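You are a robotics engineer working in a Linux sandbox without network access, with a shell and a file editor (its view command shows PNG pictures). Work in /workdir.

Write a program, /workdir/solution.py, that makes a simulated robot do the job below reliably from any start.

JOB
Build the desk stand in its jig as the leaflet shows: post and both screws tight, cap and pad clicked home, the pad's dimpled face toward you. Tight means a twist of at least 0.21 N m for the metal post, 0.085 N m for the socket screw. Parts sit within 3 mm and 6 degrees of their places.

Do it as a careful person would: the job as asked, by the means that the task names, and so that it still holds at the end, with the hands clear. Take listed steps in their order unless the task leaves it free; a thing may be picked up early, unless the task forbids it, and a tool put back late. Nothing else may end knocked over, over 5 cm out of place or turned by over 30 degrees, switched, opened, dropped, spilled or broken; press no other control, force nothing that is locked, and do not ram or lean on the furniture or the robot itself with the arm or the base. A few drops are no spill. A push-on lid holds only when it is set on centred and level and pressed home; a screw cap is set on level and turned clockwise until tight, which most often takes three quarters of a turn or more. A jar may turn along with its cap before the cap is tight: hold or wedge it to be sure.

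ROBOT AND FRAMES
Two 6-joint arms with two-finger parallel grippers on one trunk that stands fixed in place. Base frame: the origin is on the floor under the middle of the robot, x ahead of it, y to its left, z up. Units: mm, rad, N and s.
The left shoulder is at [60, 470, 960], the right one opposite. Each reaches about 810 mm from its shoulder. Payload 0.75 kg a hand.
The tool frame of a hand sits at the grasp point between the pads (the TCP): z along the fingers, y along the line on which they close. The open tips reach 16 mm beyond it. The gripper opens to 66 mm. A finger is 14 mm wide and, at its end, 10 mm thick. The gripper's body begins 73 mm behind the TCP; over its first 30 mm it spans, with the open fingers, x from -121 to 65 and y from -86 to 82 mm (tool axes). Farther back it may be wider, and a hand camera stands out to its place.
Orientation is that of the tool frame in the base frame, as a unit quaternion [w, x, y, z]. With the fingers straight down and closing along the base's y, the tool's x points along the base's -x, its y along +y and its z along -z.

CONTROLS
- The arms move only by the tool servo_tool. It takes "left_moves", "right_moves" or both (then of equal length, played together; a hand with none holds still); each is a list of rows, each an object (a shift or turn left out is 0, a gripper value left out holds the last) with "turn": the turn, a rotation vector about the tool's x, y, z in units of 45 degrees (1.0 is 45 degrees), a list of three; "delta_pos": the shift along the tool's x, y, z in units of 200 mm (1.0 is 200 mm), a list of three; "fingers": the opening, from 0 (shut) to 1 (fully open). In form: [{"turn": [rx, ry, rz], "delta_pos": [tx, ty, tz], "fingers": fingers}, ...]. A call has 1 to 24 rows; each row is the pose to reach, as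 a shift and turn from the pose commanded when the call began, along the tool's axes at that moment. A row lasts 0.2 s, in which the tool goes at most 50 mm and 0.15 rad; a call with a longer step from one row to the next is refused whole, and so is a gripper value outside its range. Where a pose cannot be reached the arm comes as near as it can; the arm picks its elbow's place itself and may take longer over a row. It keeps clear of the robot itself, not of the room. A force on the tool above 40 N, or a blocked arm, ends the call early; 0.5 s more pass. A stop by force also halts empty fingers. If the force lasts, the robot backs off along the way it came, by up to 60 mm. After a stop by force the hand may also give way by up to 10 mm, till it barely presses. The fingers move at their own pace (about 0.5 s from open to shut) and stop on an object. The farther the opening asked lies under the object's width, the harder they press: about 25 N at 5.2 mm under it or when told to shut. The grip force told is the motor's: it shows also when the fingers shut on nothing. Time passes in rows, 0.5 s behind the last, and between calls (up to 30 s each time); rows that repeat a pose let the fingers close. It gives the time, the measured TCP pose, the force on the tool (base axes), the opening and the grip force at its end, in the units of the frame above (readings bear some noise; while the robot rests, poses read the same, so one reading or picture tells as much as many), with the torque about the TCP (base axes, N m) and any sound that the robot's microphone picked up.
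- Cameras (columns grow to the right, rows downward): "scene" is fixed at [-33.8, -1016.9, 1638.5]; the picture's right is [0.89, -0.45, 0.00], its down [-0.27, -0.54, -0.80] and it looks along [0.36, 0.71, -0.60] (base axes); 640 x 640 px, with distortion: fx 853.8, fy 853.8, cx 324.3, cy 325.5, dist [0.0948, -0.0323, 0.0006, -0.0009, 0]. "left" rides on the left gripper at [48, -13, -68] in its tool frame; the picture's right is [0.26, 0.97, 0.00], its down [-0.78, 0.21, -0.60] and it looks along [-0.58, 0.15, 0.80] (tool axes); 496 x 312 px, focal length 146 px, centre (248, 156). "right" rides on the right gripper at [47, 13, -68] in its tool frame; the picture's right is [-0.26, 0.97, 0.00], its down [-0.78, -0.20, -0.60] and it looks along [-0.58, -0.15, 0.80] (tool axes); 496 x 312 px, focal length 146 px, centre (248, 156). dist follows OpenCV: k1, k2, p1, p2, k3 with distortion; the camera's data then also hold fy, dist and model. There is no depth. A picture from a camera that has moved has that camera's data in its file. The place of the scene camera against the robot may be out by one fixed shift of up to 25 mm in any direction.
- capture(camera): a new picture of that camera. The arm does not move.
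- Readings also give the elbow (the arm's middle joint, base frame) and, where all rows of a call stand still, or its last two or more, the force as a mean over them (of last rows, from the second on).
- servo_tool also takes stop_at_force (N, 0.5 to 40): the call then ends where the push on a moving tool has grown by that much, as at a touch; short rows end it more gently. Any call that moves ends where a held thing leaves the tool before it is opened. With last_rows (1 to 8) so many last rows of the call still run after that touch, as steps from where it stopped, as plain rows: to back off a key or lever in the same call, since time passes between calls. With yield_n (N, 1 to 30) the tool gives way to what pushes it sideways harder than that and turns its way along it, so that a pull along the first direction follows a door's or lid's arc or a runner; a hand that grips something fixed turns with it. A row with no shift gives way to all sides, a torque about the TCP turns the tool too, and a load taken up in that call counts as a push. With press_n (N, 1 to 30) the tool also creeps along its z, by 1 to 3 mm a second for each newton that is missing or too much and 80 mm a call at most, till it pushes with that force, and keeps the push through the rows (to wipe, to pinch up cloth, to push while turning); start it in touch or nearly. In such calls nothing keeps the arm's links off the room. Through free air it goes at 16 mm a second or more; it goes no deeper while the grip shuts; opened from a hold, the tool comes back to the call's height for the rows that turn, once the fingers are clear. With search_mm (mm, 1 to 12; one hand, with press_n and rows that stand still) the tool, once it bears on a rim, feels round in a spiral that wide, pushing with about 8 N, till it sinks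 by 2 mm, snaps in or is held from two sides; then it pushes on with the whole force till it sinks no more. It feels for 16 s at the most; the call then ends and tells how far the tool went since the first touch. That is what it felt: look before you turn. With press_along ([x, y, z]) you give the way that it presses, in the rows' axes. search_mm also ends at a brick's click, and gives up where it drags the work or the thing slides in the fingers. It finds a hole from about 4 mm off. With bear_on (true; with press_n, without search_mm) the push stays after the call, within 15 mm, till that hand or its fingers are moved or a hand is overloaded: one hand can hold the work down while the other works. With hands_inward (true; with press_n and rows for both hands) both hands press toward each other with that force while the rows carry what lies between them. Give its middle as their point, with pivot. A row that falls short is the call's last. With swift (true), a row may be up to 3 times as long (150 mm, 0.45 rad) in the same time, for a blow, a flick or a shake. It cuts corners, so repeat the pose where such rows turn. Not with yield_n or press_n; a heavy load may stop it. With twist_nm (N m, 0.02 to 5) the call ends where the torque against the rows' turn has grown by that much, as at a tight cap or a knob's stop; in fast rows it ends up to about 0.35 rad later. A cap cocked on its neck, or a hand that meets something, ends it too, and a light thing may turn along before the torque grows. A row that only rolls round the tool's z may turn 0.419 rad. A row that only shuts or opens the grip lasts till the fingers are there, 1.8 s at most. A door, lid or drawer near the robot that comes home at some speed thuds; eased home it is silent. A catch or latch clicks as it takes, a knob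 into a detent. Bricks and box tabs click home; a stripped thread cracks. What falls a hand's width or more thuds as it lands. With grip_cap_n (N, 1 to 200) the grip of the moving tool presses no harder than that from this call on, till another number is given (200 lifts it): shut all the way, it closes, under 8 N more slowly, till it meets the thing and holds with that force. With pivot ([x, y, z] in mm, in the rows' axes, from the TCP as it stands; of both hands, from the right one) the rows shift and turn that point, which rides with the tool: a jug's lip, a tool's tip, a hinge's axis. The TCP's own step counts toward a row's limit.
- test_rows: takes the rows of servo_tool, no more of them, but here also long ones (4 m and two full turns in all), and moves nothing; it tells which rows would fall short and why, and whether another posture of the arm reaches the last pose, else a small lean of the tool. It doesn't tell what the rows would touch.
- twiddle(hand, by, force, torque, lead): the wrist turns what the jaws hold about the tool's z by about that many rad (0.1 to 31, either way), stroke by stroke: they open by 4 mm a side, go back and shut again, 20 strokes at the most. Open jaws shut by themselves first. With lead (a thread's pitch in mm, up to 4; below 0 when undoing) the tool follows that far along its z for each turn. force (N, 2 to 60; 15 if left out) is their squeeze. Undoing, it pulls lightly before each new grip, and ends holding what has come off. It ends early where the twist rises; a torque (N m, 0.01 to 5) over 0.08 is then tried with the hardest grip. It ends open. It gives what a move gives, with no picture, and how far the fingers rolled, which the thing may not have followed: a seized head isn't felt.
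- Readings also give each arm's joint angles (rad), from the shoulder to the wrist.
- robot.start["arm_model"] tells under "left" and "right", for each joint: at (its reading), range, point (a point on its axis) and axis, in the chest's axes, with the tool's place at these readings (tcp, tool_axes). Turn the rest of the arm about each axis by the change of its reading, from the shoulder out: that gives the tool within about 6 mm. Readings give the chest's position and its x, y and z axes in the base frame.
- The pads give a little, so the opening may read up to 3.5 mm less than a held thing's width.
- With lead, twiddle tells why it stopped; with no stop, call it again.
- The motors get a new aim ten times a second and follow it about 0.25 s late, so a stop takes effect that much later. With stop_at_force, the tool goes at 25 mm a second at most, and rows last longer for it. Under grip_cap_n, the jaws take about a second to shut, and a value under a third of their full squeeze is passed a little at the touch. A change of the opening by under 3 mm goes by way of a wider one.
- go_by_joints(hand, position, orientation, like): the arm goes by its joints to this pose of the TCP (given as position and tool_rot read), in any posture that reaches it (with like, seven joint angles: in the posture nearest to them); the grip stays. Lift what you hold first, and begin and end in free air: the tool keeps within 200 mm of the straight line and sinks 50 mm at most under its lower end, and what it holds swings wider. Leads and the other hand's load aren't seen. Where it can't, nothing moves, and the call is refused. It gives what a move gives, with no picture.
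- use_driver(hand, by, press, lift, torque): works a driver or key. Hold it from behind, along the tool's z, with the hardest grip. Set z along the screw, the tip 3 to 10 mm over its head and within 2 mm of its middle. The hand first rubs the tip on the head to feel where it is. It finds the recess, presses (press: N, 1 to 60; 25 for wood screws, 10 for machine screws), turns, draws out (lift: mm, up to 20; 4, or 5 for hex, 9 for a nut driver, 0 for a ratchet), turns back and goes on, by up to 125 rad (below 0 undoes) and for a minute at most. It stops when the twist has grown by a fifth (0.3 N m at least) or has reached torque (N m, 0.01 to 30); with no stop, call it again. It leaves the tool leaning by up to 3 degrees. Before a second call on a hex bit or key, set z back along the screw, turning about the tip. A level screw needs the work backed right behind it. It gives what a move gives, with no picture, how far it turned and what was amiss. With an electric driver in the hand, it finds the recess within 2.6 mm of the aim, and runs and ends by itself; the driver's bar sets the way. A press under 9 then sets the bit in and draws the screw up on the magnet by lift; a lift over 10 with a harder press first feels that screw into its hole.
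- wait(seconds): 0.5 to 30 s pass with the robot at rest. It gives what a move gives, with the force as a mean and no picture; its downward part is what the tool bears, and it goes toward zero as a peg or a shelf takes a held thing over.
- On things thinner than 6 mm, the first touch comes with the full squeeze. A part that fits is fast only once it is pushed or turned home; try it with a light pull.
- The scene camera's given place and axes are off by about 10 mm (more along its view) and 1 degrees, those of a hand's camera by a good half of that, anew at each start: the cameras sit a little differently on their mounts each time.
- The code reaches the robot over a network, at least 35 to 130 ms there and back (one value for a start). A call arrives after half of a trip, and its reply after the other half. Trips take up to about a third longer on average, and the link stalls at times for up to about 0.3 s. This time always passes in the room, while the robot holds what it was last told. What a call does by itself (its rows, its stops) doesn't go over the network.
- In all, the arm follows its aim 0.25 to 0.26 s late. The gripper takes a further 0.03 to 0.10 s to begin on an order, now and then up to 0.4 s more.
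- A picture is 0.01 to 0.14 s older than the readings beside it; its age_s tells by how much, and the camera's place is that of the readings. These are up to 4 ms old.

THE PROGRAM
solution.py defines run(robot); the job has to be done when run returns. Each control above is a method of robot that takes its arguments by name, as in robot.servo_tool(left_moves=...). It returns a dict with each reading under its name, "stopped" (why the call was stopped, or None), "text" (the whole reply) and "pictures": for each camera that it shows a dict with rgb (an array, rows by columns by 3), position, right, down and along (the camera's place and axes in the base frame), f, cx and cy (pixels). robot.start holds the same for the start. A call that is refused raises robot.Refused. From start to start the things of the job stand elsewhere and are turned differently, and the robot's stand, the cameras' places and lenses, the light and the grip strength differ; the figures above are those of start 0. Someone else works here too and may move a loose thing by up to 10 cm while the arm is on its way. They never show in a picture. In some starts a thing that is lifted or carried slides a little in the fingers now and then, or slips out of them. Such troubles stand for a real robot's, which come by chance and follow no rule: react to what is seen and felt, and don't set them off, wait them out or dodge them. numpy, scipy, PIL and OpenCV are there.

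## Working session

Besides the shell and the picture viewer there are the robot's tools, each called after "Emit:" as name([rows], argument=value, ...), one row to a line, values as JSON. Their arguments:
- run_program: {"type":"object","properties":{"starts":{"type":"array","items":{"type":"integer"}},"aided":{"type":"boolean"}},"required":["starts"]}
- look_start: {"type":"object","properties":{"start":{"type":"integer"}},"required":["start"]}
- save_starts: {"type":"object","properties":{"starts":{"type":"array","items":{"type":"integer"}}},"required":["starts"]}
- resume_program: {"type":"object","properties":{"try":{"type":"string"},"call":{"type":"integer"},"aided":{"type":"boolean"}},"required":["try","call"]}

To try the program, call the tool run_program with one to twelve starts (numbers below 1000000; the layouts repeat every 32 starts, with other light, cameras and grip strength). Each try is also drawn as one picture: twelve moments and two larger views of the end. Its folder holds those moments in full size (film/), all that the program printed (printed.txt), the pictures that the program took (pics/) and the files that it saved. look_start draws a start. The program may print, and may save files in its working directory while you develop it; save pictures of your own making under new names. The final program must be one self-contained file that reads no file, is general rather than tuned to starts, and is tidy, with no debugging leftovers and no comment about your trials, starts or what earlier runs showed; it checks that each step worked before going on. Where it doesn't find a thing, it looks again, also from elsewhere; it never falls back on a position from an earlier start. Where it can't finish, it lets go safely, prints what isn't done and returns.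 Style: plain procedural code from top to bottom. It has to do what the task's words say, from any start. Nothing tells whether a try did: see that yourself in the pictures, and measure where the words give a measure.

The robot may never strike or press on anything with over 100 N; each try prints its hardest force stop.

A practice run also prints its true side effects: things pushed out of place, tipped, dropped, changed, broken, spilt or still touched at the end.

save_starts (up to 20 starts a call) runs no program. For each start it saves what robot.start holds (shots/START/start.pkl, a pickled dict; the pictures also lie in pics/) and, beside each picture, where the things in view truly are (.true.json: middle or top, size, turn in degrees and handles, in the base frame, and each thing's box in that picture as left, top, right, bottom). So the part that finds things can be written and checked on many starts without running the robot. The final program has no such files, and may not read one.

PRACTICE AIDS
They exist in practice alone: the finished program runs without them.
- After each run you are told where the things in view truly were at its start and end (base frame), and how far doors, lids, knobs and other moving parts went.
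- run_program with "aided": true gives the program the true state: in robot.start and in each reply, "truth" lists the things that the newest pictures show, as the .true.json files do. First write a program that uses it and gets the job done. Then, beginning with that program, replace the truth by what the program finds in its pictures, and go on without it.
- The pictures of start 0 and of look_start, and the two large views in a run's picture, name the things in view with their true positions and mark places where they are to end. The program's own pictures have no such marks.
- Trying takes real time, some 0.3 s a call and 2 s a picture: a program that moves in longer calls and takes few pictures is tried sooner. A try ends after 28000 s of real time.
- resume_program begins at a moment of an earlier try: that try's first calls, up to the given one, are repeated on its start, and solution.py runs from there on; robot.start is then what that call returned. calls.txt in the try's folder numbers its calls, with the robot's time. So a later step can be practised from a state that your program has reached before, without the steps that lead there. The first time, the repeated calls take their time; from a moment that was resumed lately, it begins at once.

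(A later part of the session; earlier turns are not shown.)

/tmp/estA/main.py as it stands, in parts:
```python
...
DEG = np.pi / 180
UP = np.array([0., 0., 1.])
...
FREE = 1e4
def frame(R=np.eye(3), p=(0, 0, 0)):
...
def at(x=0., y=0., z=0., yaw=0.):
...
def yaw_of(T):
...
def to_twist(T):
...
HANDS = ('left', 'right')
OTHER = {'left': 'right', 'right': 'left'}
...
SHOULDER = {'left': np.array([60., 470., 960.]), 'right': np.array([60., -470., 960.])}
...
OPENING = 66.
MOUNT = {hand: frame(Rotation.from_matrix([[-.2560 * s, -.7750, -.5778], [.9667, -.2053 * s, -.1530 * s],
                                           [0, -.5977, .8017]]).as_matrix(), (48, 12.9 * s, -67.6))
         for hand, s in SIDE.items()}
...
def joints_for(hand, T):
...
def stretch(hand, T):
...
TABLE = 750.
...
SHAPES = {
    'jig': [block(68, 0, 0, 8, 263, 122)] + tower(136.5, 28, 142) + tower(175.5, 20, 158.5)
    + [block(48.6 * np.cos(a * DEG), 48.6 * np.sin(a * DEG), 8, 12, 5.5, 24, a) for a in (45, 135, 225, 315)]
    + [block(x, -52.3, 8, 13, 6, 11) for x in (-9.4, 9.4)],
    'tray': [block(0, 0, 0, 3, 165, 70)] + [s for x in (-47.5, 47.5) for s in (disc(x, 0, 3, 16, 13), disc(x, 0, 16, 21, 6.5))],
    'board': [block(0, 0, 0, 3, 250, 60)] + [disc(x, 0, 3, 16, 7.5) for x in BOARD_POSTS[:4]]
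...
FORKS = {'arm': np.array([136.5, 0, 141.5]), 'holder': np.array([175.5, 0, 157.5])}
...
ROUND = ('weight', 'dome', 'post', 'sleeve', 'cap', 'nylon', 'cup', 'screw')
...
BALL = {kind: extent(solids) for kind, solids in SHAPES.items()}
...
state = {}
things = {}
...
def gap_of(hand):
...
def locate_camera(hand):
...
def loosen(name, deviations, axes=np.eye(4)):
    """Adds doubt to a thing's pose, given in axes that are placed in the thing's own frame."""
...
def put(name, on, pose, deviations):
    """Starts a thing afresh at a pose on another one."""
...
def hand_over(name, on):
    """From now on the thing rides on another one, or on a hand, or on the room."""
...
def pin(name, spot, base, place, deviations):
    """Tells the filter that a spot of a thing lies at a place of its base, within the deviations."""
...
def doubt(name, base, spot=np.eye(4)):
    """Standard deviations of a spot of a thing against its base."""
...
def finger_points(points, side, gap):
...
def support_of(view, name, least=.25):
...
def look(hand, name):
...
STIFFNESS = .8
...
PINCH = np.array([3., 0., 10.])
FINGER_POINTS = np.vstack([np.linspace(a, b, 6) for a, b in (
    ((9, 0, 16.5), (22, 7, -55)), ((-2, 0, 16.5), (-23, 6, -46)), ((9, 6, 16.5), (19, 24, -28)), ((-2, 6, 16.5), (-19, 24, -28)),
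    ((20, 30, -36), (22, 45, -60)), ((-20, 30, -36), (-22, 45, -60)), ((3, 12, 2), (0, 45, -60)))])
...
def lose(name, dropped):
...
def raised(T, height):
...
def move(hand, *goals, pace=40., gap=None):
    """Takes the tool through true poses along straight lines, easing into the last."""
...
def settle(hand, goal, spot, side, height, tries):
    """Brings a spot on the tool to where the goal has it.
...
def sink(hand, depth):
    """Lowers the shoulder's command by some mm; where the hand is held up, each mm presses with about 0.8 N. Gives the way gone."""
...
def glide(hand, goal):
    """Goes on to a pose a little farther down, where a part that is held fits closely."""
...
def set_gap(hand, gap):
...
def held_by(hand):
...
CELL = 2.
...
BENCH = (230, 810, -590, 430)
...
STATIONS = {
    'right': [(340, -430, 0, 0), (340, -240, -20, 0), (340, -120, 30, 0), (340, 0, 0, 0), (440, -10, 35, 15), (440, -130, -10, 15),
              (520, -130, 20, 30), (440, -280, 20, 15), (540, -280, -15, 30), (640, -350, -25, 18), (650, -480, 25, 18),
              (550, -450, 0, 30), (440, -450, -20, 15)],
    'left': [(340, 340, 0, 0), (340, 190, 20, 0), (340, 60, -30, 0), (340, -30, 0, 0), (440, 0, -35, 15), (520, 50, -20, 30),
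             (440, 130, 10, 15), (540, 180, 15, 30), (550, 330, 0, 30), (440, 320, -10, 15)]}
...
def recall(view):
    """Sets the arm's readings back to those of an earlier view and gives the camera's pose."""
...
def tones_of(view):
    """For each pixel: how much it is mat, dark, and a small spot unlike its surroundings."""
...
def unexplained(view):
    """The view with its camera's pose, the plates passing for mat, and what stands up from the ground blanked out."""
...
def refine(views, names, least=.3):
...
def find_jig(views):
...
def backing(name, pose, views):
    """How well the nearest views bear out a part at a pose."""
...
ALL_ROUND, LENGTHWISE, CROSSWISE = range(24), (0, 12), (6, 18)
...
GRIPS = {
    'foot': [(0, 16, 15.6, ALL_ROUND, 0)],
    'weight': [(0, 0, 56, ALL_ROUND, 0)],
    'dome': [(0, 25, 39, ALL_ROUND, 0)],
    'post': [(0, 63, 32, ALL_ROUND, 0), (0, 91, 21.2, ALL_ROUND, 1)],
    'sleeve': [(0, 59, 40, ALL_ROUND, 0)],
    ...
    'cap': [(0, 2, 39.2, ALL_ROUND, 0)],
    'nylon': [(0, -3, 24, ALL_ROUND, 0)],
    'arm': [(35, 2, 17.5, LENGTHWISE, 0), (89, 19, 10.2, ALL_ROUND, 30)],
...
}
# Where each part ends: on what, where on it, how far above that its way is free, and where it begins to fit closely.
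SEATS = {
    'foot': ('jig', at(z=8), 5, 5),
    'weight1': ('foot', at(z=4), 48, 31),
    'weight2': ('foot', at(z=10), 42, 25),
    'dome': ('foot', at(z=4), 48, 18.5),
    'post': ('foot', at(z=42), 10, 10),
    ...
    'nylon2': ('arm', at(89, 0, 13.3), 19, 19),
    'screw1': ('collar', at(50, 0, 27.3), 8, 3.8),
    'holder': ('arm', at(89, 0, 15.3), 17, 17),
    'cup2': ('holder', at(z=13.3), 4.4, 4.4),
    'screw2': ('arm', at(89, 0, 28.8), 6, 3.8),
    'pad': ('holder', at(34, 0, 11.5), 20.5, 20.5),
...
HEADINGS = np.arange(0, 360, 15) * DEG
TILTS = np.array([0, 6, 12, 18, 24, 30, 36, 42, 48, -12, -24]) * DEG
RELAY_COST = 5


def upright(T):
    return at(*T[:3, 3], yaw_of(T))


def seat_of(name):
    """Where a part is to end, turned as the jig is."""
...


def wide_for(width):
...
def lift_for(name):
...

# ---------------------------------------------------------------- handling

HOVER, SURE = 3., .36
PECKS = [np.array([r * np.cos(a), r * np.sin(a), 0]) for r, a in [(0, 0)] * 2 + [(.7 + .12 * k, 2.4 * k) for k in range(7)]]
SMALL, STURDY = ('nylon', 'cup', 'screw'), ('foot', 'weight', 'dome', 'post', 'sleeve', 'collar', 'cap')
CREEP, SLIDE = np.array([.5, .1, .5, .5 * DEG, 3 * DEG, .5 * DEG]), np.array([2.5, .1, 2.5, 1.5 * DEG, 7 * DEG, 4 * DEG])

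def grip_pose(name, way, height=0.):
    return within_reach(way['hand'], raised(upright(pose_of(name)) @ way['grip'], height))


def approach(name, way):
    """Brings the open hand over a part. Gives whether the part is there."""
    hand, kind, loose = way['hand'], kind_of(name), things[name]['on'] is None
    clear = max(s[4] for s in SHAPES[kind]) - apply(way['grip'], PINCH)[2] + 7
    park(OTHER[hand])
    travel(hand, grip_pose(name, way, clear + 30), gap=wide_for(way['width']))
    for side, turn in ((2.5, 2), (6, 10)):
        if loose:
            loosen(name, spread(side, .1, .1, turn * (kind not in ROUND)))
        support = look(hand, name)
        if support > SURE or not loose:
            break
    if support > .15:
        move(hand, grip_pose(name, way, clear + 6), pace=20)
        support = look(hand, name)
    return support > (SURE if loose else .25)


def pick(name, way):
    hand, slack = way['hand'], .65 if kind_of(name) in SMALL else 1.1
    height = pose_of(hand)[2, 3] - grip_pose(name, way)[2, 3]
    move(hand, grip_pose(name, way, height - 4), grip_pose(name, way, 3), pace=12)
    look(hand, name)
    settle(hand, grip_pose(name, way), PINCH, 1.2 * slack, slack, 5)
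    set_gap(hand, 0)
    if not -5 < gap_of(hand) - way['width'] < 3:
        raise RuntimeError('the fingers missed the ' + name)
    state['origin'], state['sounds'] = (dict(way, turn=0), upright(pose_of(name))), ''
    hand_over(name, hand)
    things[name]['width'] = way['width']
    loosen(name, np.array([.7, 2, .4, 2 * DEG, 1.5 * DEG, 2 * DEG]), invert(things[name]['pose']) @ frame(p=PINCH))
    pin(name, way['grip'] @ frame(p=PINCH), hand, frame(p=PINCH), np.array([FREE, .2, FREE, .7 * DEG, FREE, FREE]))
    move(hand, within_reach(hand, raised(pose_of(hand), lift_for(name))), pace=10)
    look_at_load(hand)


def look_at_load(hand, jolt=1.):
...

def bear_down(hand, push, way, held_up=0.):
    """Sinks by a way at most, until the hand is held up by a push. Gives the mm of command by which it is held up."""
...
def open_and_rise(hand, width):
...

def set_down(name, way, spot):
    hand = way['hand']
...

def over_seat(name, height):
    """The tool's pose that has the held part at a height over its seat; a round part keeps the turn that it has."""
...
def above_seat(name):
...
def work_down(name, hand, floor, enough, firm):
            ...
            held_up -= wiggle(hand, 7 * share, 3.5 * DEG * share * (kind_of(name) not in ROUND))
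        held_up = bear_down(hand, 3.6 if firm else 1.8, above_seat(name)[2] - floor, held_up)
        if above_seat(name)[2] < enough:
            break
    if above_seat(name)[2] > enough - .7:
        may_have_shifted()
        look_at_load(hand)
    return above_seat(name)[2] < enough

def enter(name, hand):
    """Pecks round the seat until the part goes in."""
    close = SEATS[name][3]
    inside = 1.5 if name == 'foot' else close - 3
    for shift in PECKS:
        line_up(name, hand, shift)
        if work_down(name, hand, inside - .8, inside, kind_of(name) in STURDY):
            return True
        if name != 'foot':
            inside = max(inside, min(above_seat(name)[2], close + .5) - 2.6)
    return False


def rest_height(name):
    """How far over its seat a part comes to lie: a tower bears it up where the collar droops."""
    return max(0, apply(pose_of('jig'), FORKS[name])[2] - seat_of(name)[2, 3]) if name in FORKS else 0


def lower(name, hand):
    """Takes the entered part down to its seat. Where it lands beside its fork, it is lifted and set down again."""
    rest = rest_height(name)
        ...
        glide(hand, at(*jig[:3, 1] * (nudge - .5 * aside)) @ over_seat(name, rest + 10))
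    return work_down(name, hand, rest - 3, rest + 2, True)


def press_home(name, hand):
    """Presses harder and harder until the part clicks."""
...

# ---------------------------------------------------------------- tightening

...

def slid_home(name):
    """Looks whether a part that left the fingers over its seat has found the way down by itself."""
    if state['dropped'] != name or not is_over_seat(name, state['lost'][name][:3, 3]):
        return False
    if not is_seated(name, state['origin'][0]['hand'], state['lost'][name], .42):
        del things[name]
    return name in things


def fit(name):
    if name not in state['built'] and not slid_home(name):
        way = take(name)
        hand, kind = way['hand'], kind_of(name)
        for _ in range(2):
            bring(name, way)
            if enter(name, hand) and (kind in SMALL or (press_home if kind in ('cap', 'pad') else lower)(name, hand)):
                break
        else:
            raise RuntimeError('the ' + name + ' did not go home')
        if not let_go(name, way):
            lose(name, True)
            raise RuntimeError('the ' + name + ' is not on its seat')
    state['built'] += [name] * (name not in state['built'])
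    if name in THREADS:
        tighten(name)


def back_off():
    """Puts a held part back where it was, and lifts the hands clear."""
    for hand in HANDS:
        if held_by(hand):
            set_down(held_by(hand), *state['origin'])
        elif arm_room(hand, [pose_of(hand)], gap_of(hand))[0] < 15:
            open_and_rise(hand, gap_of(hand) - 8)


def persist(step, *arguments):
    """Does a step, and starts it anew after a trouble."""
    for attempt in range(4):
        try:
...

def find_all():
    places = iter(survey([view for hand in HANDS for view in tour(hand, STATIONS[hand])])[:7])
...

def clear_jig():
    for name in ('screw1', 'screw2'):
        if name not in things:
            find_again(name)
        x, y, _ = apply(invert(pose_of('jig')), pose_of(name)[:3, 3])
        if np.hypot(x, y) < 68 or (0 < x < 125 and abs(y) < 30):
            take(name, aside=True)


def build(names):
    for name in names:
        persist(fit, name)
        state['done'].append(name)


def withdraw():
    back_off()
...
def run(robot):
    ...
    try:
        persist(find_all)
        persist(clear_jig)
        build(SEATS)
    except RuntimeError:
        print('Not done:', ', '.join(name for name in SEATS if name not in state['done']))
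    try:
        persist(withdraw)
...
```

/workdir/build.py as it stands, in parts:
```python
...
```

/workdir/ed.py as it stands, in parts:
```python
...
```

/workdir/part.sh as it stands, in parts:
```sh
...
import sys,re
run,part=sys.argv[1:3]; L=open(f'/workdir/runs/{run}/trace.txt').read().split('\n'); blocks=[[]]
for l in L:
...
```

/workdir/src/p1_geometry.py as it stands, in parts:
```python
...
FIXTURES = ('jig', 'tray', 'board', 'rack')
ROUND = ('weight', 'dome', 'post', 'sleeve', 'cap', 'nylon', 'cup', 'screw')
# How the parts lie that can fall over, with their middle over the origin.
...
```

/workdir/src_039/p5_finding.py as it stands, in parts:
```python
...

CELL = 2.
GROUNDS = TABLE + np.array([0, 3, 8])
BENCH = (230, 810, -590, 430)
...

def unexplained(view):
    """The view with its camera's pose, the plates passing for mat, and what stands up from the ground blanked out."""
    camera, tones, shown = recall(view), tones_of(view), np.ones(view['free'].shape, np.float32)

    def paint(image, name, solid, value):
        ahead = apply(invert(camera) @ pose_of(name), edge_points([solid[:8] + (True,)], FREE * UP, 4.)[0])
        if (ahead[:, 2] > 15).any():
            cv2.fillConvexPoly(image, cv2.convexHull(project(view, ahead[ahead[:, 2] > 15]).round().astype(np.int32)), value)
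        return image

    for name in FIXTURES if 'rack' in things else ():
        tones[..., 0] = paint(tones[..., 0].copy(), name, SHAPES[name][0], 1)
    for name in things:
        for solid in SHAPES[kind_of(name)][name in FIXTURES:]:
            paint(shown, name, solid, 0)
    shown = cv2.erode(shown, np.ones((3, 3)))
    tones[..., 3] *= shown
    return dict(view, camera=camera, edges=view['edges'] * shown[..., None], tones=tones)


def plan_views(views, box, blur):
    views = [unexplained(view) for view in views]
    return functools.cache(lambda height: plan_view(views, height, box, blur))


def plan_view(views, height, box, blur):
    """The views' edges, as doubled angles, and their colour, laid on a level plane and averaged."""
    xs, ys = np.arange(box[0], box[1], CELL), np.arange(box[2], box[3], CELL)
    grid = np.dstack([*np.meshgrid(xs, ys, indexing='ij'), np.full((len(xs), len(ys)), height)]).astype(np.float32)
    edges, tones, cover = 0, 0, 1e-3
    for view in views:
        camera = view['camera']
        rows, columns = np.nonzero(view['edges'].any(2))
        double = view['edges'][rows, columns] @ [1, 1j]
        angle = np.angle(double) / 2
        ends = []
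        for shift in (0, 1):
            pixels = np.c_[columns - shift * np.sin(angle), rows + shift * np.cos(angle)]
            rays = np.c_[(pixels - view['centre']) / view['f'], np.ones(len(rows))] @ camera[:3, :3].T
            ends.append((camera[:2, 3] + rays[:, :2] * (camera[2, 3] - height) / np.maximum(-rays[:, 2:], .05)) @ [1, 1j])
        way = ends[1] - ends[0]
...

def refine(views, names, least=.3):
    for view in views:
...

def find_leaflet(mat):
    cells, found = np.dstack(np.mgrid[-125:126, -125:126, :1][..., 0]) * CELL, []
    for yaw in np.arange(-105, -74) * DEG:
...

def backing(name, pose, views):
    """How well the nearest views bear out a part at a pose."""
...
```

```bash
cd /workdir && cat > /tmp/e2.py <<'E'
import sys; sys.path.insert(0,'/workdir')
from ed import *
sub(f,"GROUNDS = TABLE + np.array([0, 3, 8])","GROUNDS = TABLE + np.array([0, 6, 8])")
cut(f,"def unexplained(view):","def refine(",'''def unexplained(view):
    """What a view shows beyond the known things: tones, with the plates passing for mat, and the rays through both ends of each edge."""
    camera, tones, shown = recall(view), tones_of(view), np.ones(view['free'].shape, np.uint8)

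    def paint(image, name, solid, value):
        ahead = apply(invert(camera) @ pose_of(name), outline_of([solid]))
        if (ahead[:, 2] > 15).any():
            cv2.fillConvexPoly(image, cv2.convexHull(project(view, ahead[ahead[:, 2] > 15]).round().astype(np.int32)), value)
        return image

    for name in FIXTURES if 'rack' in things else ():
        tones[..., 0] = paint(tones[..., 0].copy(), name, SHAPES[name][0], 1)
    for name in things:
        for solid in SHAPES[kind_of(name)][name in FIXTURES:]:
            paint(shown, name, solid, 0)
    shown = cv2.erode(shown, np.ones((3, 3)))
    tones[..., 3] *= shown
    rows, columns = np.nonzero(view['edges'].any(2) * shown)
    double = view['edges'][rows, columns] @ [1, 1j]
    pixels = np.array([np.c_[columns - k * np.sin(np.angle(double) / 2), rows + k * np.cos(np.angle(double) / 2)] for k in (0, 1)])
    rays = np.dstack([(pixels - view['centre']) / view['f'], np.ones(pixels.shape[:2])]) @ camera[:3, :3].T
    return dict(view, camera=camera, tones=(255 * tones).astype(np.uint8), strengths=abs(double),
                slopes=rays[..., :2] @ [1, 1j] / np.maximum(-rays[..., 2], .05))


def plan_views(views, box, blur):
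    views = [unexplained(view) for view in views]
    return functools.cache(lambda height: plan_view(views, height, box, blur))


def plan_view(views, height, box, blur):
    """The views' edges, as doubled angles, and their tones, laid on a level plane and averaged."""
    xs, ys = np.arange(box[0], box[1], CELL), np.arange(box[2], box[3], CELL)
    grid = np.dstack([*np.meshgrid(xs, ys, indexing='ij'), np.full((len(xs), len(ys)), height)]).astype(np.float32)
    edges, tones, cover = 0, 0, 1e-3
    for view in views:
        camera = view['camera']
        drop = np.float32(camera[2, 3] - height)
        start, end = camera[:2, 3] @ [1, 1j] + drop * view['slopes']
        i, j = ((start.real - box[0]) / CELL).round().astype(int), ((start.imag - box[2]) / CELL).round().astype(int)
        on = (i >= 0) & (i < len(xs)) & (j >= 0) & (j < len(ys))
        marks = (view['strengths'] * (end - start) ** 2 / (abs(end - start) * CELL + 1e-9))[on]
        laid = np.dstack([np.bincount((i * len(ys) + j)[on], part, grid.size // 3).reshape(grid.shape[:2])
                          for part in (marks.real, marks.imag)]).astype(np.float32)
        ahead = apply(invert(camera).astype(np.float32), grid)
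        shown = cv2.remap(view['tones'], *project(view, ahead).astype(np.float32).transpose(2, 0, 1), cv2.INTER_LINEAR) / np.float32(255)
        weight = shown[..., 3:] * np.clip(drop / np.linalg.norm(ahead, axis=2, keepdims=True), 0, 1) ** 4
        edges, tones, cover = edges + weight * widened(laid, blur / CELL), tones + weight * shown[..., :3], cover + weight
    return np.dstack([edges / (cover + .1), tones / (cover + [0, 0, .15])]).astype(np.float16)


@functools.cache
def template(kind, lying):
    """What a kind of thing shows in plan views: level edges with their weights, points on its top, points round its foot."""
    solids, radius, lie = SHAPES[kind], BALL[kind][1], LYING[kind] if lying else np.eye(4)
    points, ways = edge_points(solids, apply(invert(lie), FREE * UP), max(2., radius / 9))
    eyes = apply(invert(lie), np.array([(150 * np.cos(a), 150 * np.sin(a), 300) for a in np.arange(6) * 60 * DEG]))
    weights = np.mean([~hidden(solids, points, eye, -.15) for eye in eyes], axis=0) ** 2
    points, ways = apply(lie, points), ways @ lie[:3, :3].T
    keep = (weights > .1) & (abs(ways[:, 2]) < .5)
    span, heights = np.linspace(-radius - 7, radius + 7, 41), np.arange(.5, top_of(kind, lie))
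    floor = np.c_[np.repeat(span, 41), np.tile(span, 41), np.zeros(41 * 41)] + middle_of(kind, lie) * [1, 1, 0]
    away = np.array([clearance(solids, apply(invert(lie), floor + height * UP)) for height in heights])
    tops = (floor + np.outer(((away < 0) * heights[:, None]).max(0) + .5, UP))[away.min(0) < -min(1, heights[-1] / 4)]
    around = floor[(away.min(0) > 3) & (away.min(0) < 5 + radius / 12)]
    return (points[keep], ways[keep] @ [1, 1j, 0], weights[keep] / weights[keep].sum(),
            tops[::len(tops) // 25 + 1], around[::len(around) // 25 + 1])


def sightings(kind, plans, box, yaws, base=TABLE, count=4, lying=False):
    """The free places in a box where a kind of thing fits the plan views best: (merit, pose)."""
    points, ways, weights, tops, around = template(kind, lying)
    border, shape = int(2 * BALL[kind][1] / CELL) + 8, plans(TABLE).shape[:2]

    @functools.cache
    def padded(height, layer):
        plan = plans(height).astype(np.float32)
        image = plan[..., layer] if layer < 2 else plan[..., 2:] @ np.float32(TONES[kind][layer - 2][:3]) + TONES[kind][layer - 2][3]
        return np.pad(image, border)

    def add(merit, points, yaw, layer, shares):
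        cells = (points @ rot_z(yaw).T / CELL).round().astype(int) + border
        for (i, j, _), height, share in zip(cells, np.round((base + points[:, 2]) / 3) * 3, np.broadcast_to(shares, len(points))):
            cv2.scaleAdd(padded(height, layer)[i:i + shape[0], j:j + shape[1]], share, merit, merit)

    best, best_yaw = np.full(shape, -1, np.float32), np.zeros(shape)
    for yaw in yaws:
        merit = np.zeros(shape, np.float32)
        double = weights * (ways * np.exp(1j * yaw)) ** 2
        add(merit, points, yaw, 0, double.real)
        add(merit, points, yaw, 1, double.imag)
        add(merit, tops, yaw, 2, .3 / len(tops))
        add(merit, around, yaw, 3, .3 / len(around))
        best_yaw[merit > best] = yaw
        best = np.maximum(best, merit)
    best[cv2.blur(mat_in(plans), (border, border)) < .15] = -1
    found = []
    for _ in range(80):
        i, j = np.unravel_index(best.argmax(), shape)
        pose = at(box[0] + i * CELL, box[2] + j * CELL, base, best_yaw[i, j]) @ (LYING[kind] if lying else np.eye(4))
        if ground(middle_of(kind, pose)) == base and has_room(kind, pose):
            found.append((best[i, j], pose))
        cv2.circle(best, (int(j), int(i)), 7, -1, -1)
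        if len(found) == count:
            break
    return found


def mat_in(plans):
    return plans(TABLE)[..., 2].astype(np.float32)


def ground(point):
    """The height of the table or of the plate that lies at a point."""
    for name in FIXTURES:
        plate = SHAPES[name][0]
        if name in things and clearance([plate], apply(invert(pose_of(name)), point) * [1, 1, 0]) <= 0:
            return TABLE + plate[4]
    return TABLE


def has_room(name, pose):
    """Whether a thing at a pose stays clear of all other known things; a part may lie over a plate."""
    points = np.vstack([apply(pose, OUTLINE[kind_of(name)]), middle_of(name, pose)])
    points[:, 2] = np.maximum(points[:, 2], TABLE + (2.5 if name in FIXTURES else 9.5))
    return room_round(points, [name]).min() > -2


''')
cut(f,"def backing(",None,'''def backing(name, pose, views, doubt=(2.5, 5)):
    """How well the nearest views bear out a part at a pose, give or take a doubt."""
    supports = []
    for view in sorted(views, key=lambda view: np.linalg.norm(recall(view)[:3, 3] - pose[:3, 3])):
        found = match(view, recall(view), name, pose, shift_doubt(name, pose, *doubt))
        supports += [found['support']] if found else []
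        if len(supports) == 4:
            break
    return sum(supports) / max(len(supports), min(len(views), 2))


def likely_poses(name, views, plans, box, fallen=False):
    """The places where the views show a loose part, from the best on."""
    kind = kind_of(name)
    things.pop(name, None)
    counts = (10, 3, 5) if kind == 'screw' else (4, 2, 2) if fallen else (4,)
    found = [best for lying in {False, fallen and kind in LYING} for base, count in zip(GROUNDS, counts)
             for best in sightings(kind, plans, box, [0] if kind in ROUND and not lying else ANY_WAY, base, count, lying)]
    poses = []
    for merit, pose in sorted(found, key=lambda best: -best[0] - 1.5 * backing(name, best[1], views)):
        if all(np.linalg.norm((middle_of(name, pose) - middle_of(name, other))[:2]) > 12 for other in poses):
            poses.append(pose)
    return poses


def tour(hand, stations, heights):
    """Takes a view from each station, at the first of some heights that is free."""
    park(OTHER[hand])
    views = []
    for x, y, heading, tilt in stations:
        poses = [within_reach(hand, tool_pose((x, y, height), heading * DEG, tilt * DEG), 584) for height in heights]
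        for T in [T for T in poses if can_be_at(hand, T)][:1]:
            travel(hand, T, gap=OPENING)
            views.append(dict(snapshot(hand), middling=x < 400 and abs(y) < 130))
            track_all(views[-1], None)
    return views


def can_be_at(hand, T):
    return joints_allow(hand, T) and arm_room(hand, [T], OPENING)[0] > 8


def peek(point, aside):
    """Takes a hand to a close look at a point, from aside by an angle. Gives that view in a list, or no view."""
    choices = []
    for hand, turn, tilt, back in itertools.product(HANDS, np.arange(-120, 121, 30) * DEG, np.arange(0, 49, 12) * DEG, (25, 50, 80, 120)):
        out = point - SHOULDER[hand]
        cost = back / 25 + (tilt / .5) ** 2 + ((turn - aside) / .5) ** 2 + np.linalg.norm(out) / 100
        choices.append((cost, hand, tool_pose(point, np.arctan2(out[1], out[0]) + turn, tilt) @ at(z=-back)))
    for cost, hand, T in sorted(choices, key=lambda choice: choice[0]):
        if can_be_at(hand, T) and room_round(np.linspace(apply(T, MOUNT[hand][:3, 3]), point, 20)[:-4]).min() > 0:
            park(OTHER[hand])
            travel(hand, T, gap=OPENING)
            view = snapshot(hand)
            track_all(view, None)
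            return [view]
    return []


def lies_like(name, pose):
    """A pose, and for a part that can fall over the ways it may stand or lie at that place."""
    if kind_of(name) not in LYING:
        return [pose]
    middle = middle_of(name, pose)
    place = at(*middle[:2], ground(middle))
    return [pose, place] + [place @ at(yaw=yaw) @ LYING[kind_of(name)] for yaw in ANY_WAY[::4]]


def seen_close(name, guesses, height=.1):
    """Looks closely from two sides at a place where a part may be in one of some poses. Keeps the pose that the views bear out."""
    point = np.r_[middle_of(name, guesses[0])[:2], max(top_of(name, pose) for pose in guesses)]
    views = peek(point, -.6) + peek(point, .6)
    if views:
        put_loose(name, max(guesses, key=lambda pose: backing(name, pose, views, (4, 10, height))), height)
        refine(views, [name])
        if backing(name, pose_of(name), views, (1, 2, height)) < SURE or not (height > 1 or has_room(name, pose_of(name))):
            del things[name]
    take_reply(state['reply'])
    return name in things


def survey():
    """Looks over the bench with both hands and finds everything on it."""
    things.clear()
    views = [view for hand in HANDS for view in tour(hand, STATIONS[hand], [975])]
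    find_things(views)
    take_reply(state['reply'])


def find_things(views):
    find_jig(views)
    find_fixtures(plan_views(views, BENCH, 2.5))
    refine(views, FIXTURES, .35)
    put('pad', 'rack', at(z=9), spread(1.5, .3, 1, 1.5))
    for k, number in enumerate('12'):
        put('weight' + number, 'tray', at(-47.5 + 95 * k, 0, 16), spread(.6, .2, .1, 0))
        put('nylon' + number, 'board', at(BOARD_POSTS[k], 0, 16), spread(.4, .2, .1, 0))
        put('cup' + number, 'board', at(BOARD_POSTS[k + 2], 0, 16), spread(.5, .2, .1, 0))
    plans = plan_views(views, BENCH, 2)
    for name in ('dome', 'foot', 'sleeve', 'post', 'collar', 'cap', 'arm', 'holder'):
        for pose in likely_poses(name, views, plans, BENCH)[:1]:
            put_loose(name, pose)
    refine(views, list(things))
    plans = plan_views(views, BENCH, 1.6)
    for name, pose in zip(SCREWS, likely_poses(SCREWS[0], views, plans, BENCH)):
        put_loose(name, pose)
    state['mat'] = mat_in(plans)


''')
sub(f,"""def find_leaflet(mat):
    cells, found =""","""def find_fixtures(plans):
    find_leaflet(mat_in(plans))
    for name in FIXTURES[1:]:
        put(name, None, sightings(name, plans, BENCH, ACROSS, count=1)[0][1], spread(4, .1, .1, 2))


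def find_leaflet(mat):
    cells, found =""")
sub(f,"CELL = 2.\n","CELL, SURE = 2., .36\n")
sub(g,"ROUND = (","SCREWS, CLICKED = ('screw1', 'screw2'), ('cap', 'pad')\nROUND = (")
E
python /tmp/e2.py; cat /tmp/estB/out.txt; python plshow.py base
```

```text
part n | theta sight up right horiz z  (mean | sd | worst lateral) first pecks; later pecks rms lateral
weight 18 [ 42.2   0.4   0.6   0.0   0.7   0.1] [ 0.9  0.5  0.7  0.9  0.6] 3.3 3 3.4
dome    9 [34.5 -0.6  0.7 -0.1  0.5  1.0] [ 1.5  0.6  0.9  1.1  1.0] 3.7 4 0.8
post    9 [43.5  1.5 -0.5 -0.3  0.7 -1.4] [ 0.5  0.7  0.3  0.5  0.5] 1.8 0 
sleeve  9 [41.6  2.7  0.2  0.1  2.0 -1.9] [ 0.4  0.6  0.3  0.4  0.5] 2.4 0 
collar  9 [27.7 -0.9  0.3  0.0 -0.1  1.0] [ 1.2  0.5  0.7  0.5  1.2] 1.5 0 
cap     9 [31.0 -1.0  1.0 -0.3  0.3  1.4] [ 0.8  0.8  0.7  0.4  1.0] 1.6 0 
nylon  12 [62.2 -0.8  0.4  0.2 -0.5  0.7] [ 1.5  0.6  0.7  1.4  0.9] 2.8 6 2.2
arm     8 [35.7 -0.2 -0.4 -0.1 -0.1  0.0] [ 1.2  0.9  0.7  1.0  1.2] 2.1 1 0.5
cup    10 [46.5  0.8  0.6 -0.3  0.8 -0.1] [ 1.0  0.6  0.4  0.5  1.2] 1.6 1 1.8
holder  3 [23.1  0.7 -0.1 -0.1  0.1 -0.7] [ 0.8  0.5  0.6  0.6  0.8] 0.9 0 
screw   5 [20.1 -0.3  0.3 -0.0  0.2  0.3] [ 1.1  0.6  1.0  0.9  0.9] 1.8 21 2.7
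pad     2 [31.5  4.5 -0.6  1.3  1.9 -3.9] [ 1.0  0.3  0.8  1.4  0.4] 3.9 1 4.7
```

```bash
cd /workdir && diff m039.py /tmp/estA/main.py; diff /tmp/estA/main.py /tmp/estB/main.py; sleep 45; cat /tmp/estB/out.txt
```

```text
658c658
<     slack[:3, :3] += np.outer(way, way) * (.006 + .3 / (radius + 8)) ** 2
---
>     slack[:3, :3] += np.outer(way, way) * ((.006 + .3 / (radius + 8)) * (3 if things[name]['on'] in HANDS else 1)) ** 2
1401c1401
<     if support_of(view, name, FREE) < unmoved + .05:
---
>     if support_of(view, name, FREE) < unmoved + .05 or jolt < 1:
658c658
<     slack[:3, :3] += np.outer(way, way) * ((.006 + .3 / (radius + 8)) * (3 if things[name]['on'] in HANDS else 1)) ** 2
---
>     slack[:3, :3] += np.outer(way, way) * ((.006 + .3 / (radius + 8)) * (6 if things[name]['on'] in HANDS else 1)) ** 2
1350c1350
< CREEP, SLIDE = np.array([.5, .1, .5, .5 * DEG, 3 * DEG, .5 * DEG]), np.array([2.5, .1, 2.5, 1.5 * DEG, 7 * DEG, 4 * DEG])
---
> CREEP, SLIDE = np.array([.3, .1, .3, .5 * DEG, 3 * DEG, .5 * DEG]), np.array([2.5, .1, 2.5, 1.5 * DEG, 7 * DEG, 4 * DEG])
```

```bash
cd /workdir && cat > /tmp/e3.py <<'E'
import sys; sys.path.insert(0,'/workdir')
from ed import *
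sub(h,"'weight': [(0, 0, 56, ALL_ROUND, 0)],","'weight': [(0, .3, 56, ALL_ROUND, 0)],")
sub(h,"'nylon': [(0, -3, 24, ALL_ROUND, 0)],","'nylon': [(0, -7, 24, ALL_ROUND, 0), (0, .3, 24, ALL_ROUND, 20)],")
sub(h,"""# Where each part ends:""","""LYING_GRIPS = {'post': [(-3, 9, 32, ALL_ROUND, 0)], 'sleeve': [(0, 13, 40, ALL_ROUND, 0)], 'screw': [(6, .8, 9.6, ALL_ROUND, 0)]}
SQUEEZE = {'nylon': 6}
# Where each part ends:""")
sub(h,"'screw1': ('collar', at(50, 0, 27.3), 8, 3.8),","'screw1': ('cup1', at(z=.2), 6, 5.7),")
sub(h,"'screw2': ('arm', at(89, 0, 28.8), 6, 3.8),","'screw2': ('cup2', at(z=.2), 6, 5.7),")
sub(h,"48, -12, -24]) * DEG","48, -12, -24, -36]) * DEG")
cut(h,"def upright(T):","def seat_of","")
cut(h,"@functools.cache\ndef grips_on","# ---------------------------------------------------------------- handling",'''@functools.cache
def grips_of(kind, lying):
    """The tool's poses on a part, its widths and the costs, in rows that differ only by a turn about the part's axis."""
    grips, widths, costs = [], [], []
    for along, tips, width, headings, cost in (LYING_GRIPS if lying else GRIPS)[kind]:
        fingers = np.vstack([finger_points(FINGER_POINTS, side, width + 4) for side in (-1, 1)])
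        for tilt, ahead in itertools.product(TILTS, (0, np.pi)[:1 + lying]):
            point = np.array([along, 0, tips + 6.8 * np.cos(tilt) + 4.3 * abs(np.sin(tilt))])
            grips.append([at(yaw=turn) @ invert(LYING[kind]) @ tool_pose(point, ahead, tilt) if lying else tool_pose(point, turn, tilt)
                          for turn in HEADINGS])
            widths.append(width)
            costs.append([cost + (tilt / .5) ** 2 if k in headings and clearance(SHAPES[kind], apply(grip, fingers)).min() > 0 else FREE
                          for k, grip in enumerate(grips[-1])])
    return np.array(grips), widths, np.array(costs)


def grips_on(name):
    return grips_of(kind_of(name), kind_of(name) in LYING and is_lying(pose_of(name)))


def resting(name):
    return levelled(name, pose_of(name))


def efforts(name, pose, lift=25, spare=18):
    """For each hand and grip, what it costs to hold a part at a pose and to lift it from there; FREE where it can't."""
    grips, widths, own = grips_on(name)
    costs = np.full((len(HANDS), *own.shape), FREE)
    for h, hand in enumerate(HANDS):
        for row, poses in enumerate(pose @ grips):
            able = [k for k, T in enumerate(poses)
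                    if own[row, k] < FREE and abs(T[2, 1]) < .2 and joints_allow(hand, T) and joints_allow(hand, raised(T, lift))]
            if able:
                room = np.minimum(*(arm_room(hand, [raised(T, up) for T in poses[able]], min(OPENING, widths[row] + spare), [name])
                                    for up in (0, lift)))
                for k, free in zip(able, room):
                    q, far = joints_for(hand, poses[k]), max(0, stretch(hand, poses[k]) - 545)
                    if free > 0:
                        costs[h, row, k] = (q[5] / 2.2) ** 2 + (q[3] / .8) ** 2 + 6 / (free + 1) + (far / 25) ** 2
    return costs


def best_way(name, taking, giving=0., precise=True):
    """The cheapest hand and grip for a carry. A round part may arrive at any turn; a precise carry wants a view from above."""
    grips, widths, own = grips_on(name)
    giving = giving + np.zeros_like(taking)
    if precise:
        eyes = (grips @ MOUNT['right'])[..., :3, 3]
        giving += own + (np.arctan2(np.hypot(eyes[..., 0], eyes[..., 1]), eyes[..., 2]) / .7) ** 2
    taking = taking + (0 if precise else np.minimum(own, 2 + own / 8))
    total = taking + (giving.min(2, keepdims=True) if kind_of(name) in ROUND else giving)
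    h, row, k = np.unravel_index(total.argmin(), total.shape)
    turn = HEADINGS[giving[h, row].argmin()] - HEADINGS[k] if kind_of(name) in ROUND else 0
    return {'cost': total[h, row, k], 'hand': HANDS[h], 'grip': grips[row, k], 'width': widths[row], 'turn': turn, 'spot': None}


def cheapest(name, ways):
    way = min(ways, key=lambda way: way['cost'])
    if way['cost'] >= FREE / 2:
        raise RuntimeError('no grip reaches the ' + name)
    return way


def free_spots(name):
    """Places on the mat, clear of everything, that lie well for one hand or for both."""
    kind = kind_of(name)
    points = np.array([(x, y, TABLE + 9) for x in range(260, 540, 15) for y in range(-450, 400, 15)], float)
    radius = 30 + np.hypot(*(apply(resting(name), OUTLINE[kind]) - middle_of(name, resting(name)))[:, :2].T).max()
    cells = ((points[:, :2] - BENCH[::2]) / CELL).astype(int)
    mat = cv2.blur(state['mat'], (int(radius),) * 2)[tuple(cells.T)]
    points = points[(mat > .8) & (room_round(points, [name]) > radius - 15) & (room_round(points - 8 * UP, [name]) > 8)]
    far = np.array([np.maximum(np.hypot(*(points - SHOULDER[hand])[:, :2].T), 400) for hand in HANDS])
    spots = []
    for order_of_merit in (far[0], far[1], far.max(0), far.max(0), far.max(0)):
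        apart = [p for p in points[np.argsort(order_of_merit)] if all(np.linalg.norm(p - other) > 70 for other in spots)]
        spots += apart[:1]
    return [at(x, y, TABLE) for x, y, _ in spots]


def relay(name, taking, spot, onward):
    """The way to a spot on the mat, with the cost of going on from there."""
    there = efforts(name, spot, lift_for(name))
    way = best_way(name, taking, there, False)
    return dict(way, spot=spot, cost=way['cost'] / 2 + RELAY_COST + onward(there))


def plan_raising(name):
    """The way to stand a fallen part up, or else to lay it so that this can be done."""
    taking, spots = efforts(name, resting(name)), free_spots(name)
    standing = [efforts(name, spot) for spot in spots]
    ways = [dict(best_way(name, taking, there, False), spot=spot) for spot, there in zip(spots, standing)]
    if all(way['cost'] > 3 * RELAY_COST for way in ways):
        ways += [relay(name, taking, spot @ at(yaw=yaw) @ LYING[kind_of(name)],
                       lambda there: best_way(name, there, np.min(standing, axis=0), False)['cost'])
                 for spot in spots[:3] for yaw in HEADINGS[::2]]
    return cheapest(name, ways or [{'cost': FREE}])


def plan_carry(name, direct=False, aside=False):
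    """The way to take a part to its seat, or else to a spot from which that goes better."""
    kind = kind_of(name)
    if kind in LYING and is_lying(pose_of(name)):
        return plan_raising(name)
    taking, lowest = efforts(name, resting(name), lift_for(name)), SEATS[name][3] - 8 if kind == 'nylon' else 2
    giving = 0 if aside else efforts(name, raised(seat_of(name), lowest), SEATS[name][2] + 10 - lowest, 6)
    ways = [best_way(name, taking, FREE if aside else giving)]
    if ways[0]['cost'] > (FREE / 2 if direct or kind in SMALL else RELAY_COST + 5) and kind not in ('pad', 'nylon'):
        ways += [relay(name, taking, spot @ at(yaw=yaw) @ at(*-BALL[kind][0][:2]), lambda there: best_way(name, there, giving)['cost'])
                 for spot in free_spots(name) for yaw in ([0] if kind in ROUND else HEADINGS[::3])]
    return cheapest(name, ways)


''')
sub(h,"RELAY_COST = 5\n","RELAY_COST = 5\nSMALL, STURDY = ('nylon', 'cup', 'screw'), ('foot', 'weight', 'dome', 'post', 'sleeve', 'collar', 'cap')\n")
cut(h,"HOVER, SURE = 3., .36","CREEP, SLIDE",'''HOVER, LIGHT, FIRM = 3., 2.8, 3.6
# Where a part is tried on its seat: along the line of sight, where the doubt is greatest, and across it.
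PECKS = ((0, 0), (0, 0), (1, 0), (-1, 0), (0, .8), (0, -.8), (1.8, .5), (-1.8, -.5), (1, -1.2), (-1, 1.2))
''')
cut(h,"def grip_pose(","def bear_down",'''def grip_pose(name, way, height=0.):
    return within_reach(way['hand'], raised(resting(name) @ way['grip'], height))


def approach(name, way):
    """Brings the open hand over a part. Gives whether the part is there."""
    hand, loose, was = way['hand'], things[name]['on'] is None, pose_of(name)
    clear = top_of(name, was) - apply(grip_pose(name, way), PINCH)[2] + 7
    park(OTHER[hand])
    travel(hand, grip_pose(name, way, clear + 30), gap=wide_for(way['width']))
    for side, turn in ((2.5, 2), (6, 10)):
        if loose:
            loosen_on_ground(name, side, turn)
        before = middle_of(name, pose_of(name))
        support = look(hand, name)
        if support > SURE or not loose:
            break
    if side > 5 and np.linalg.norm(middle_of(name, pose_of(name)) - before) > 8:
        return False
    if support > .15:
        move(hand, grip_pose(name, way, clear + 6), pace=20)
        support = look(hand, name)
    return support > (SURE if loose else .25)


def grasp(name, way):
    """Takes the fingers down round a part and shuts them."""
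    hand, slack = way['hand'], .65 if kind_of(name) in SMALL else 1.1
    height = pose_of(hand)[2, 3] - grip_pose(name, way)[2, 3]
    move(hand, grip_pose(name, way, height - 4), grip_pose(name, way, 3), pace=12)
    look(hand, name)
    settle(hand, grip_pose(name, way), PINCH, 1.2 * slack, slack, 5)
    set_gap(hand, 0, SQUEEZE.get(kind_of(name), 200))
    if not -5 < gap_of(hand) - way['width'] < 3:
        open_and_rise(hand, way['width'])
        if name not in state['built']:
            lose(name, False)
        raise RuntimeError('the fingers missed the ' + name)


def pick(name, way):
    """Grasps a part and lifts it. The fingers centre it between them and set it upright in that direction."""
    hand, grip = way['hand'], way['grip']
    grasp(name, way)
    state['origin'] = dict(way, turn=0, spot=resting(name))
    hand_over(name, hand)
    things[name]['width'] = way['width']
    pinch = at(*apply(grip, PINCH), np.arctan2(-grip[0, 1], grip[1, 1]))
    loosen(name, np.array([.7, 2, .4, 2 * DEG, 1.5 * DEG, 2 * DEG]), pinch)
    pin(name, pinch, hand, invert(grip) @ pinch, np.array([FREE, .2, FREE, .7 * DEG, FREE, FREE]))
    move(hand, within_reach(hand, raised(pose_of(hand), lift_for(name))), pace=10)
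    look_at_load(hand)


def look_at_load(hand, jolt=1.):
    """Looks how the held part lies in the fingers. It creeps a little with each jolt, and with a full one it may have slid."""
    name, view = held_by(hand), snapshot(hand)
    pinch = invert(things[name]['pose']) @ frame(p=PINCH)
    loosen(name, jolt * CREEP, pinch)
    loosen(name, spread(0, 0, 0, jolt * {'foot': 4, 'collar': 2}.get(name, 0)), frame(p=pinch[:3, 3]))
    if jolt == 1:
        cov, unmoved = state['cov'].copy(), support_of(view, name, FREE)
        loosen(name, SLIDE, pinch)
        if support_of(view, name, FREE) < unmoved + .05:
            state['cov'] = cov
    track_all(view, name)


''')
cut(h,"def set_down(","def over_seat",'''def set_down(name, way):
    hand, spot = way['hand'], way['spot']

    def over(height):
        return within_reach(hand, raised(spot, height) @ at(yaw=way['turn']) @ invert(things[name]['pose']))

    travel(hand, over(lift_for(name)))
    look_at_load(hand)
    move(hand, over(8), pace=10)
    settle(hand, over(3), PINCH, 3, 1.5, 2)
    bear_down(hand, LIGHT, 12)
    put_loose(name, raised(resting(name), spot[2, 3] - resting(name)[2, 3]))
    open_and_rise(hand, way['width'])
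    look(hand, name)


''')
sub(h,"""    if above_seat(name)[2] > enough - .7:
        may_have_shifted()
        look_at_load(hand)""","""    if above_seat(name)[2] > enough - .7:
        may_have_shifted()
        look_at_load(hand, .3 if name in SCREWS else 1)""")
sub(h,"bear_down(hand, 3.6 if firm else 1.8,","bear_down(hand, FIRM if firm or name in SCREWS else LIGHT,")
cut(h,"def enter(","def rest_height",'''def enter(name, hand):
    """Pecks round the seat until the part goes in. A screw first touches the top of its washer, to learn its own height."""
    base, _, _, close = SEATS[name]
    inside = 1.5 if name == 'foot' else close - (6 if kind_of(name) == 'nylon' else 3)
    sight = seat_of(name)[:3, 3] - locate_camera(hand)[0][:3, 3]
    axes = rot_z(np.arctan2(sight[1], sight[0]))[:, :2]
    if name in SCREWS:
        line_up(name, hand, axes @ (0, 5))
        bear_down(hand, FIRM, 12)
        pin(name, np.eye(4), base, at(z=SHAPES['cup'][0][4]), spread(FREE, .2, FREE, FREE))
    for shift in PECKS:
        line_up(name, hand, axes @ shift)
        if work_down(name, hand, inside - .8, inside, kind_of(name) in STURDY):
            return True
        if name != 'foot' and kind_of(name) != 'nylon':
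            inside = max(inside, min(above_seat(name)[2], close + .5) - 2.6)
    return False


''')
sub(h,"    return work_down(name, hand, rest - 3, rest + 2, True)\n\n\ndef press_home","    return work_down(name, hand, rest - 3, rest + 2 + (name == 'dome'), True)\n\n\ndef press_home")
cut(h,"def press_home(","# ---------------------------------------------------------------- tightening",'''def feed(hand):
    """Works an entered screw down onto its thread."""
    held_up = bear_down(hand, FIRM, 8)
    bear_down(hand, FIRM, 4, held_up - wiggle(hand, 3.5, 0))


def clicks_due(*names):
    """How many of the parts that click, among the built and the named, have not been heard to hold."""
    return len(set(CLICKED) & {*state['built'], *names}) - state['sounds'].count('snap') + state['sounds'].count('pop')


def press_home(name, hand):
    """Presses harder and harder until the part clicks. Gives whether it did, or is down all the same."""
    held_up, snaps = 0, state['sounds'].count('snap')
    if above_seat(name)[2] > 9:
        glide(hand, over_seat(name, 6))
    while clicks_due(name) > 0 and state['sounds'].count('snap') == snaps and held_up < 26 / STIFFNESS:
        held_up += 3.5 - sink(hand, 3.5)
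    if held_up > 20:
        sink(hand, 12 - held_up)
    return state['sounds'].count('snap') > snaps or clicks_due(name) <= 0 or above_seat(name)[2] < 3


def go_home(name, hand):
    """Takes a part that has entered all the way down; a washer falls there by itself. Gives whether that worked."""
    if name in SCREWS:
        feed(hand)
    return kind_of(name) in SMALL or (press_home if name in CLICKED else lower)(name, hand)


def shows_seated(name, view, last, least):
    """Whether a view shows a part, left at a pose, on its seat."""
    seat, kind = seat_of(name), kind_of(name)
    base = 'jig' if name in FORKS else SEATS[name][0]
    pose = invert(pose_of(base)) @ seat @ at(z=rest_height(name), yaw=yaw_of(invert(seat) @ last))
    put(name, base, pose, spread(1.8, .6, 3, 0) if kind == 'cup' else spread(.6, 1.2, 1.5, 0 if kind in ROUND else 4 if name == 'foot' else 2))
    may_have_shifted()
    support, lie = track_all(view, name), to_twist(invert(seat_of(name)) @ pose_of(name))
    if name in CLICKED and clicks_due(name) <= 0:
        return True
    if name == 'foot' and (np.hypot(*lie[3:5]) > 2.2 * DEG or abs(lie[5]) > 4 * DEG) or kind == 'nylon' and not is_pale(view, name):
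        return False
    return support > least and np.hypot(*lie[:2]) < (5 if kind == 'cup' else 2.5)


def is_seated(name, hand, last, least=.3):
    """Looks whether a part that has left the hand lies on its seat, if need be from elsewhere too."""
    return shows_seated(name, snapshot(hand), last, least) or any(
        shows_seated(name, view, last, least + .05) for view in peek(np.r_[seat_of(name)[:2, 3], top_of(name, seat_of(name))], .6))


def let_go(name, way):
    """Opens the hand and looks at the part. Gives whether it lies on its seat."""
    last = pose_of(name)
    hand_over(name, None)
    open_and_rise(way['hand'], way['width'])
    return is_seated(name, way['hand'], last)


def centre(name):
    """Shifts a cup washer that lies beside the middle of its pin, by shutting the fingers round that middle."""
    for _ in range(3):
        off = above_seat(name) * [1, 1, 0]
        if np.linalg.norm(off) < 1:
            break
        closing = (resting(name) @ grips_on(name)[0])[..., :3, 1]
        way = cheapest(name, [best_way(name, efforts(name, resting(name)) + 12 * (1 - (closing @ off) ** 2 / (off @ off)))])
        approach(name, way)
        grasp(name, dict(way, grip=invert(resting(name)) @ at(*-above_seat(name)[:2]) @ resting(name) @ way['grip']))
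        open_and_rise(way['hand'], way['width'])
        is_seated(name, way['hand'], pose_of(name))
    base, place = SEATS[name][:2]
    pin(name, np.eye(4), base, place @ at(yaw=yaw_of(invert(pose_of(base)) @ pose_of(name))), spread(FREE, .4, .5, FREE))


def secure():
    """Presses the cap or the pad again where one was heard to pop off."""
    for name in CLICKED * 2:
        if name in state['built'] and clicks_due() > 0:
            way = cheapest(name, [best_way(name, efforts(name, resting(name)))])
            may_have_shifted()
            approach(name, way)
            grasp(name, way)
            press_home(name, way['hand'])
            open_and_rise(way['hand'], way['width'])


''')
cut(j,"def seen_close(","def slid_home",'''def is_over_seat(name, pose):
    return SEATS[name][0] in ('jig', *state['built']) and np.hypot(*(pose - seat_of(name))[:2, 3]) < 12


def is_where_left(name):
    """Looks for a lost part where it last was; for one that left the fingers, on its seat or where it was taken up."""
    last, dropped = state['lost'][name], state['dropped'] == name
    state['dropped'] = None
    if dropped and is_over_seat(name, last):
        return seen_close(name, [raised(seat_of(name), height) for height in np.arange(SEATS[name][3], 0, -6)], 2.5)
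    if dropped and np.hypot(*(last - state['origin']['spot'])[:2, 3]) > 30:
        return False
    return seen_close(name, lies_like(name, state['origin']['spot'] if dropped else last))


def find_again(name):
    """Looks for a part where it was, then round there, then over the whole bench."""
    if name in state['lost'] and is_where_left(name):
        return
    x, y, _ = middle = middle_of(name, state['lost'].get(name, at(450, -80, TABLE)))
    hand = min(HANDS, key=lambda hand: np.linalg.norm(middle - SHOULDER[hand]))
    out = np.arctan2(y - SHOULDER[hand][1], x - SHOULDER[hand][0])
    ring = [(x - 90 * np.cos(a), y - 90 * np.sin(a), a / DEG, 10) for a in out + np.array([-90, -45, 0, 45, 90]) * DEG]
    near = (max(x - 140, BENCH[0]), x + 140, y - 140, y + 140)
    whole = [(hand, [(x + 25, y - 30, heading + 25, tilt) for x, y, heading, tilt in STATIONS[hand]]) for hand in HANDS]
    views = []
    for box, rounds, heights in ((near, [(hand, ring)], (895, 935, 975, 1015)), (BENCH, whole, (935, 975, 1015))):
        for hand, stations in rounds:
            views += tour(hand, stations, heights)
        poses = likely_poses(name, views, plan_views(views, box, 1.8), box, True) if views else []
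        take_reply(state['reply'])
        if any(seen_close(name, lies_like(name, pose)) for pose in poses[:3]):
            return
    raise RuntimeError('the ' + name + ' is not to be seen')


def take(name, aside=False):
    """Gets a part into a hand that can fit it, by way of a free spot where that is needed, or only sets it aside."""
    for attempt in range(7):
        if name in SCREWS and name in things:
            lose(name, False)
        if name not in things:
            find_again(name)
        way = plan_carry(name, attempt > 2, aside)
        if not approach(name, way):
            lose(name, False)
            continue
        pick(name, way)
        if way['spot'] is not None:
            set_down(name, way)
        if way['spot'] is None or aside:
            return way
    raise RuntimeError('the ' + name + ' could not be taken')


''')
cut(j,"def slid_home(","def persist",'''def slid_home(name):
    """Looks whether a part that left the fingers over its seat has found the way down by itself."""
    if state['dropped'] != name or not is_over_seat(name, state['lost'][name]):
        return False
    if not is_seated(name, state['origin']['hand'], state['lost'][name], .42):
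        del things[name]
    return name in things


def fit(name):
    if name not in state['built'] and not slid_home(name):
        way = take(name)
        for _ in range(2):
            bring(name, way)
            if enter(name, way['hand']) and go_home(name, way['hand']):
                break
        else:
            raise RuntimeError('the ' + name + ' did not go home')
        if not let_go(name, way):
            lose(name, True)
            raise RuntimeError('the ' + name + ' is not on its seat')
    state['built'] += [name] * (name not in state['built'])
    state['dropped'] = None
    if kind_of(name) == 'cup':
        centre(name)
    if name in THREADS:
        tighten(name)


def back_off():
    """Puts a held part back where it was, and lifts the hands clear."""
    for hand in HANDS:
        if held_by(hand):
            set_down(held_by(hand), state['origin'])
        elif arm_room(hand, [pose_of(hand)], gap_of(hand))[0] < 15:
            open_and_rise(hand, gap_of(hand) - 8)


''')
cut(j,"def find_all(","def withdraw",'''def clear_jig():
    """Sets aside the screws that stand where the foot or the arm is to go."""
    for name in SCREWS:
        x, y, _ = apply(invert(pose_of('jig')), (pose_of(name) if name in things else state['lost'].get(name, at()))[:3, 3])
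        if np.hypot(x, y) < 68 or (0 < x < 125 and abs(y) < 45):
            take(name, aside=True)


def build(names):
    for name in names:
        persist(fit, name)
        persist(secure)
        state['done'].append(name)


''')
sub(j,"persist(find_all)","persist(survey)")
sub(j,"""        build(SEATS)
""","""        build(SEATS)
        if clicks_due() > 0:
            print('Not done: the cap or the pad has not clicked')
""")
E
python /tmp/e3.py; cat /tmp/estB/out.txt; python build.py; python -m pyflakes main.py 2>/dev/null | head
```

```text
(no output)
```

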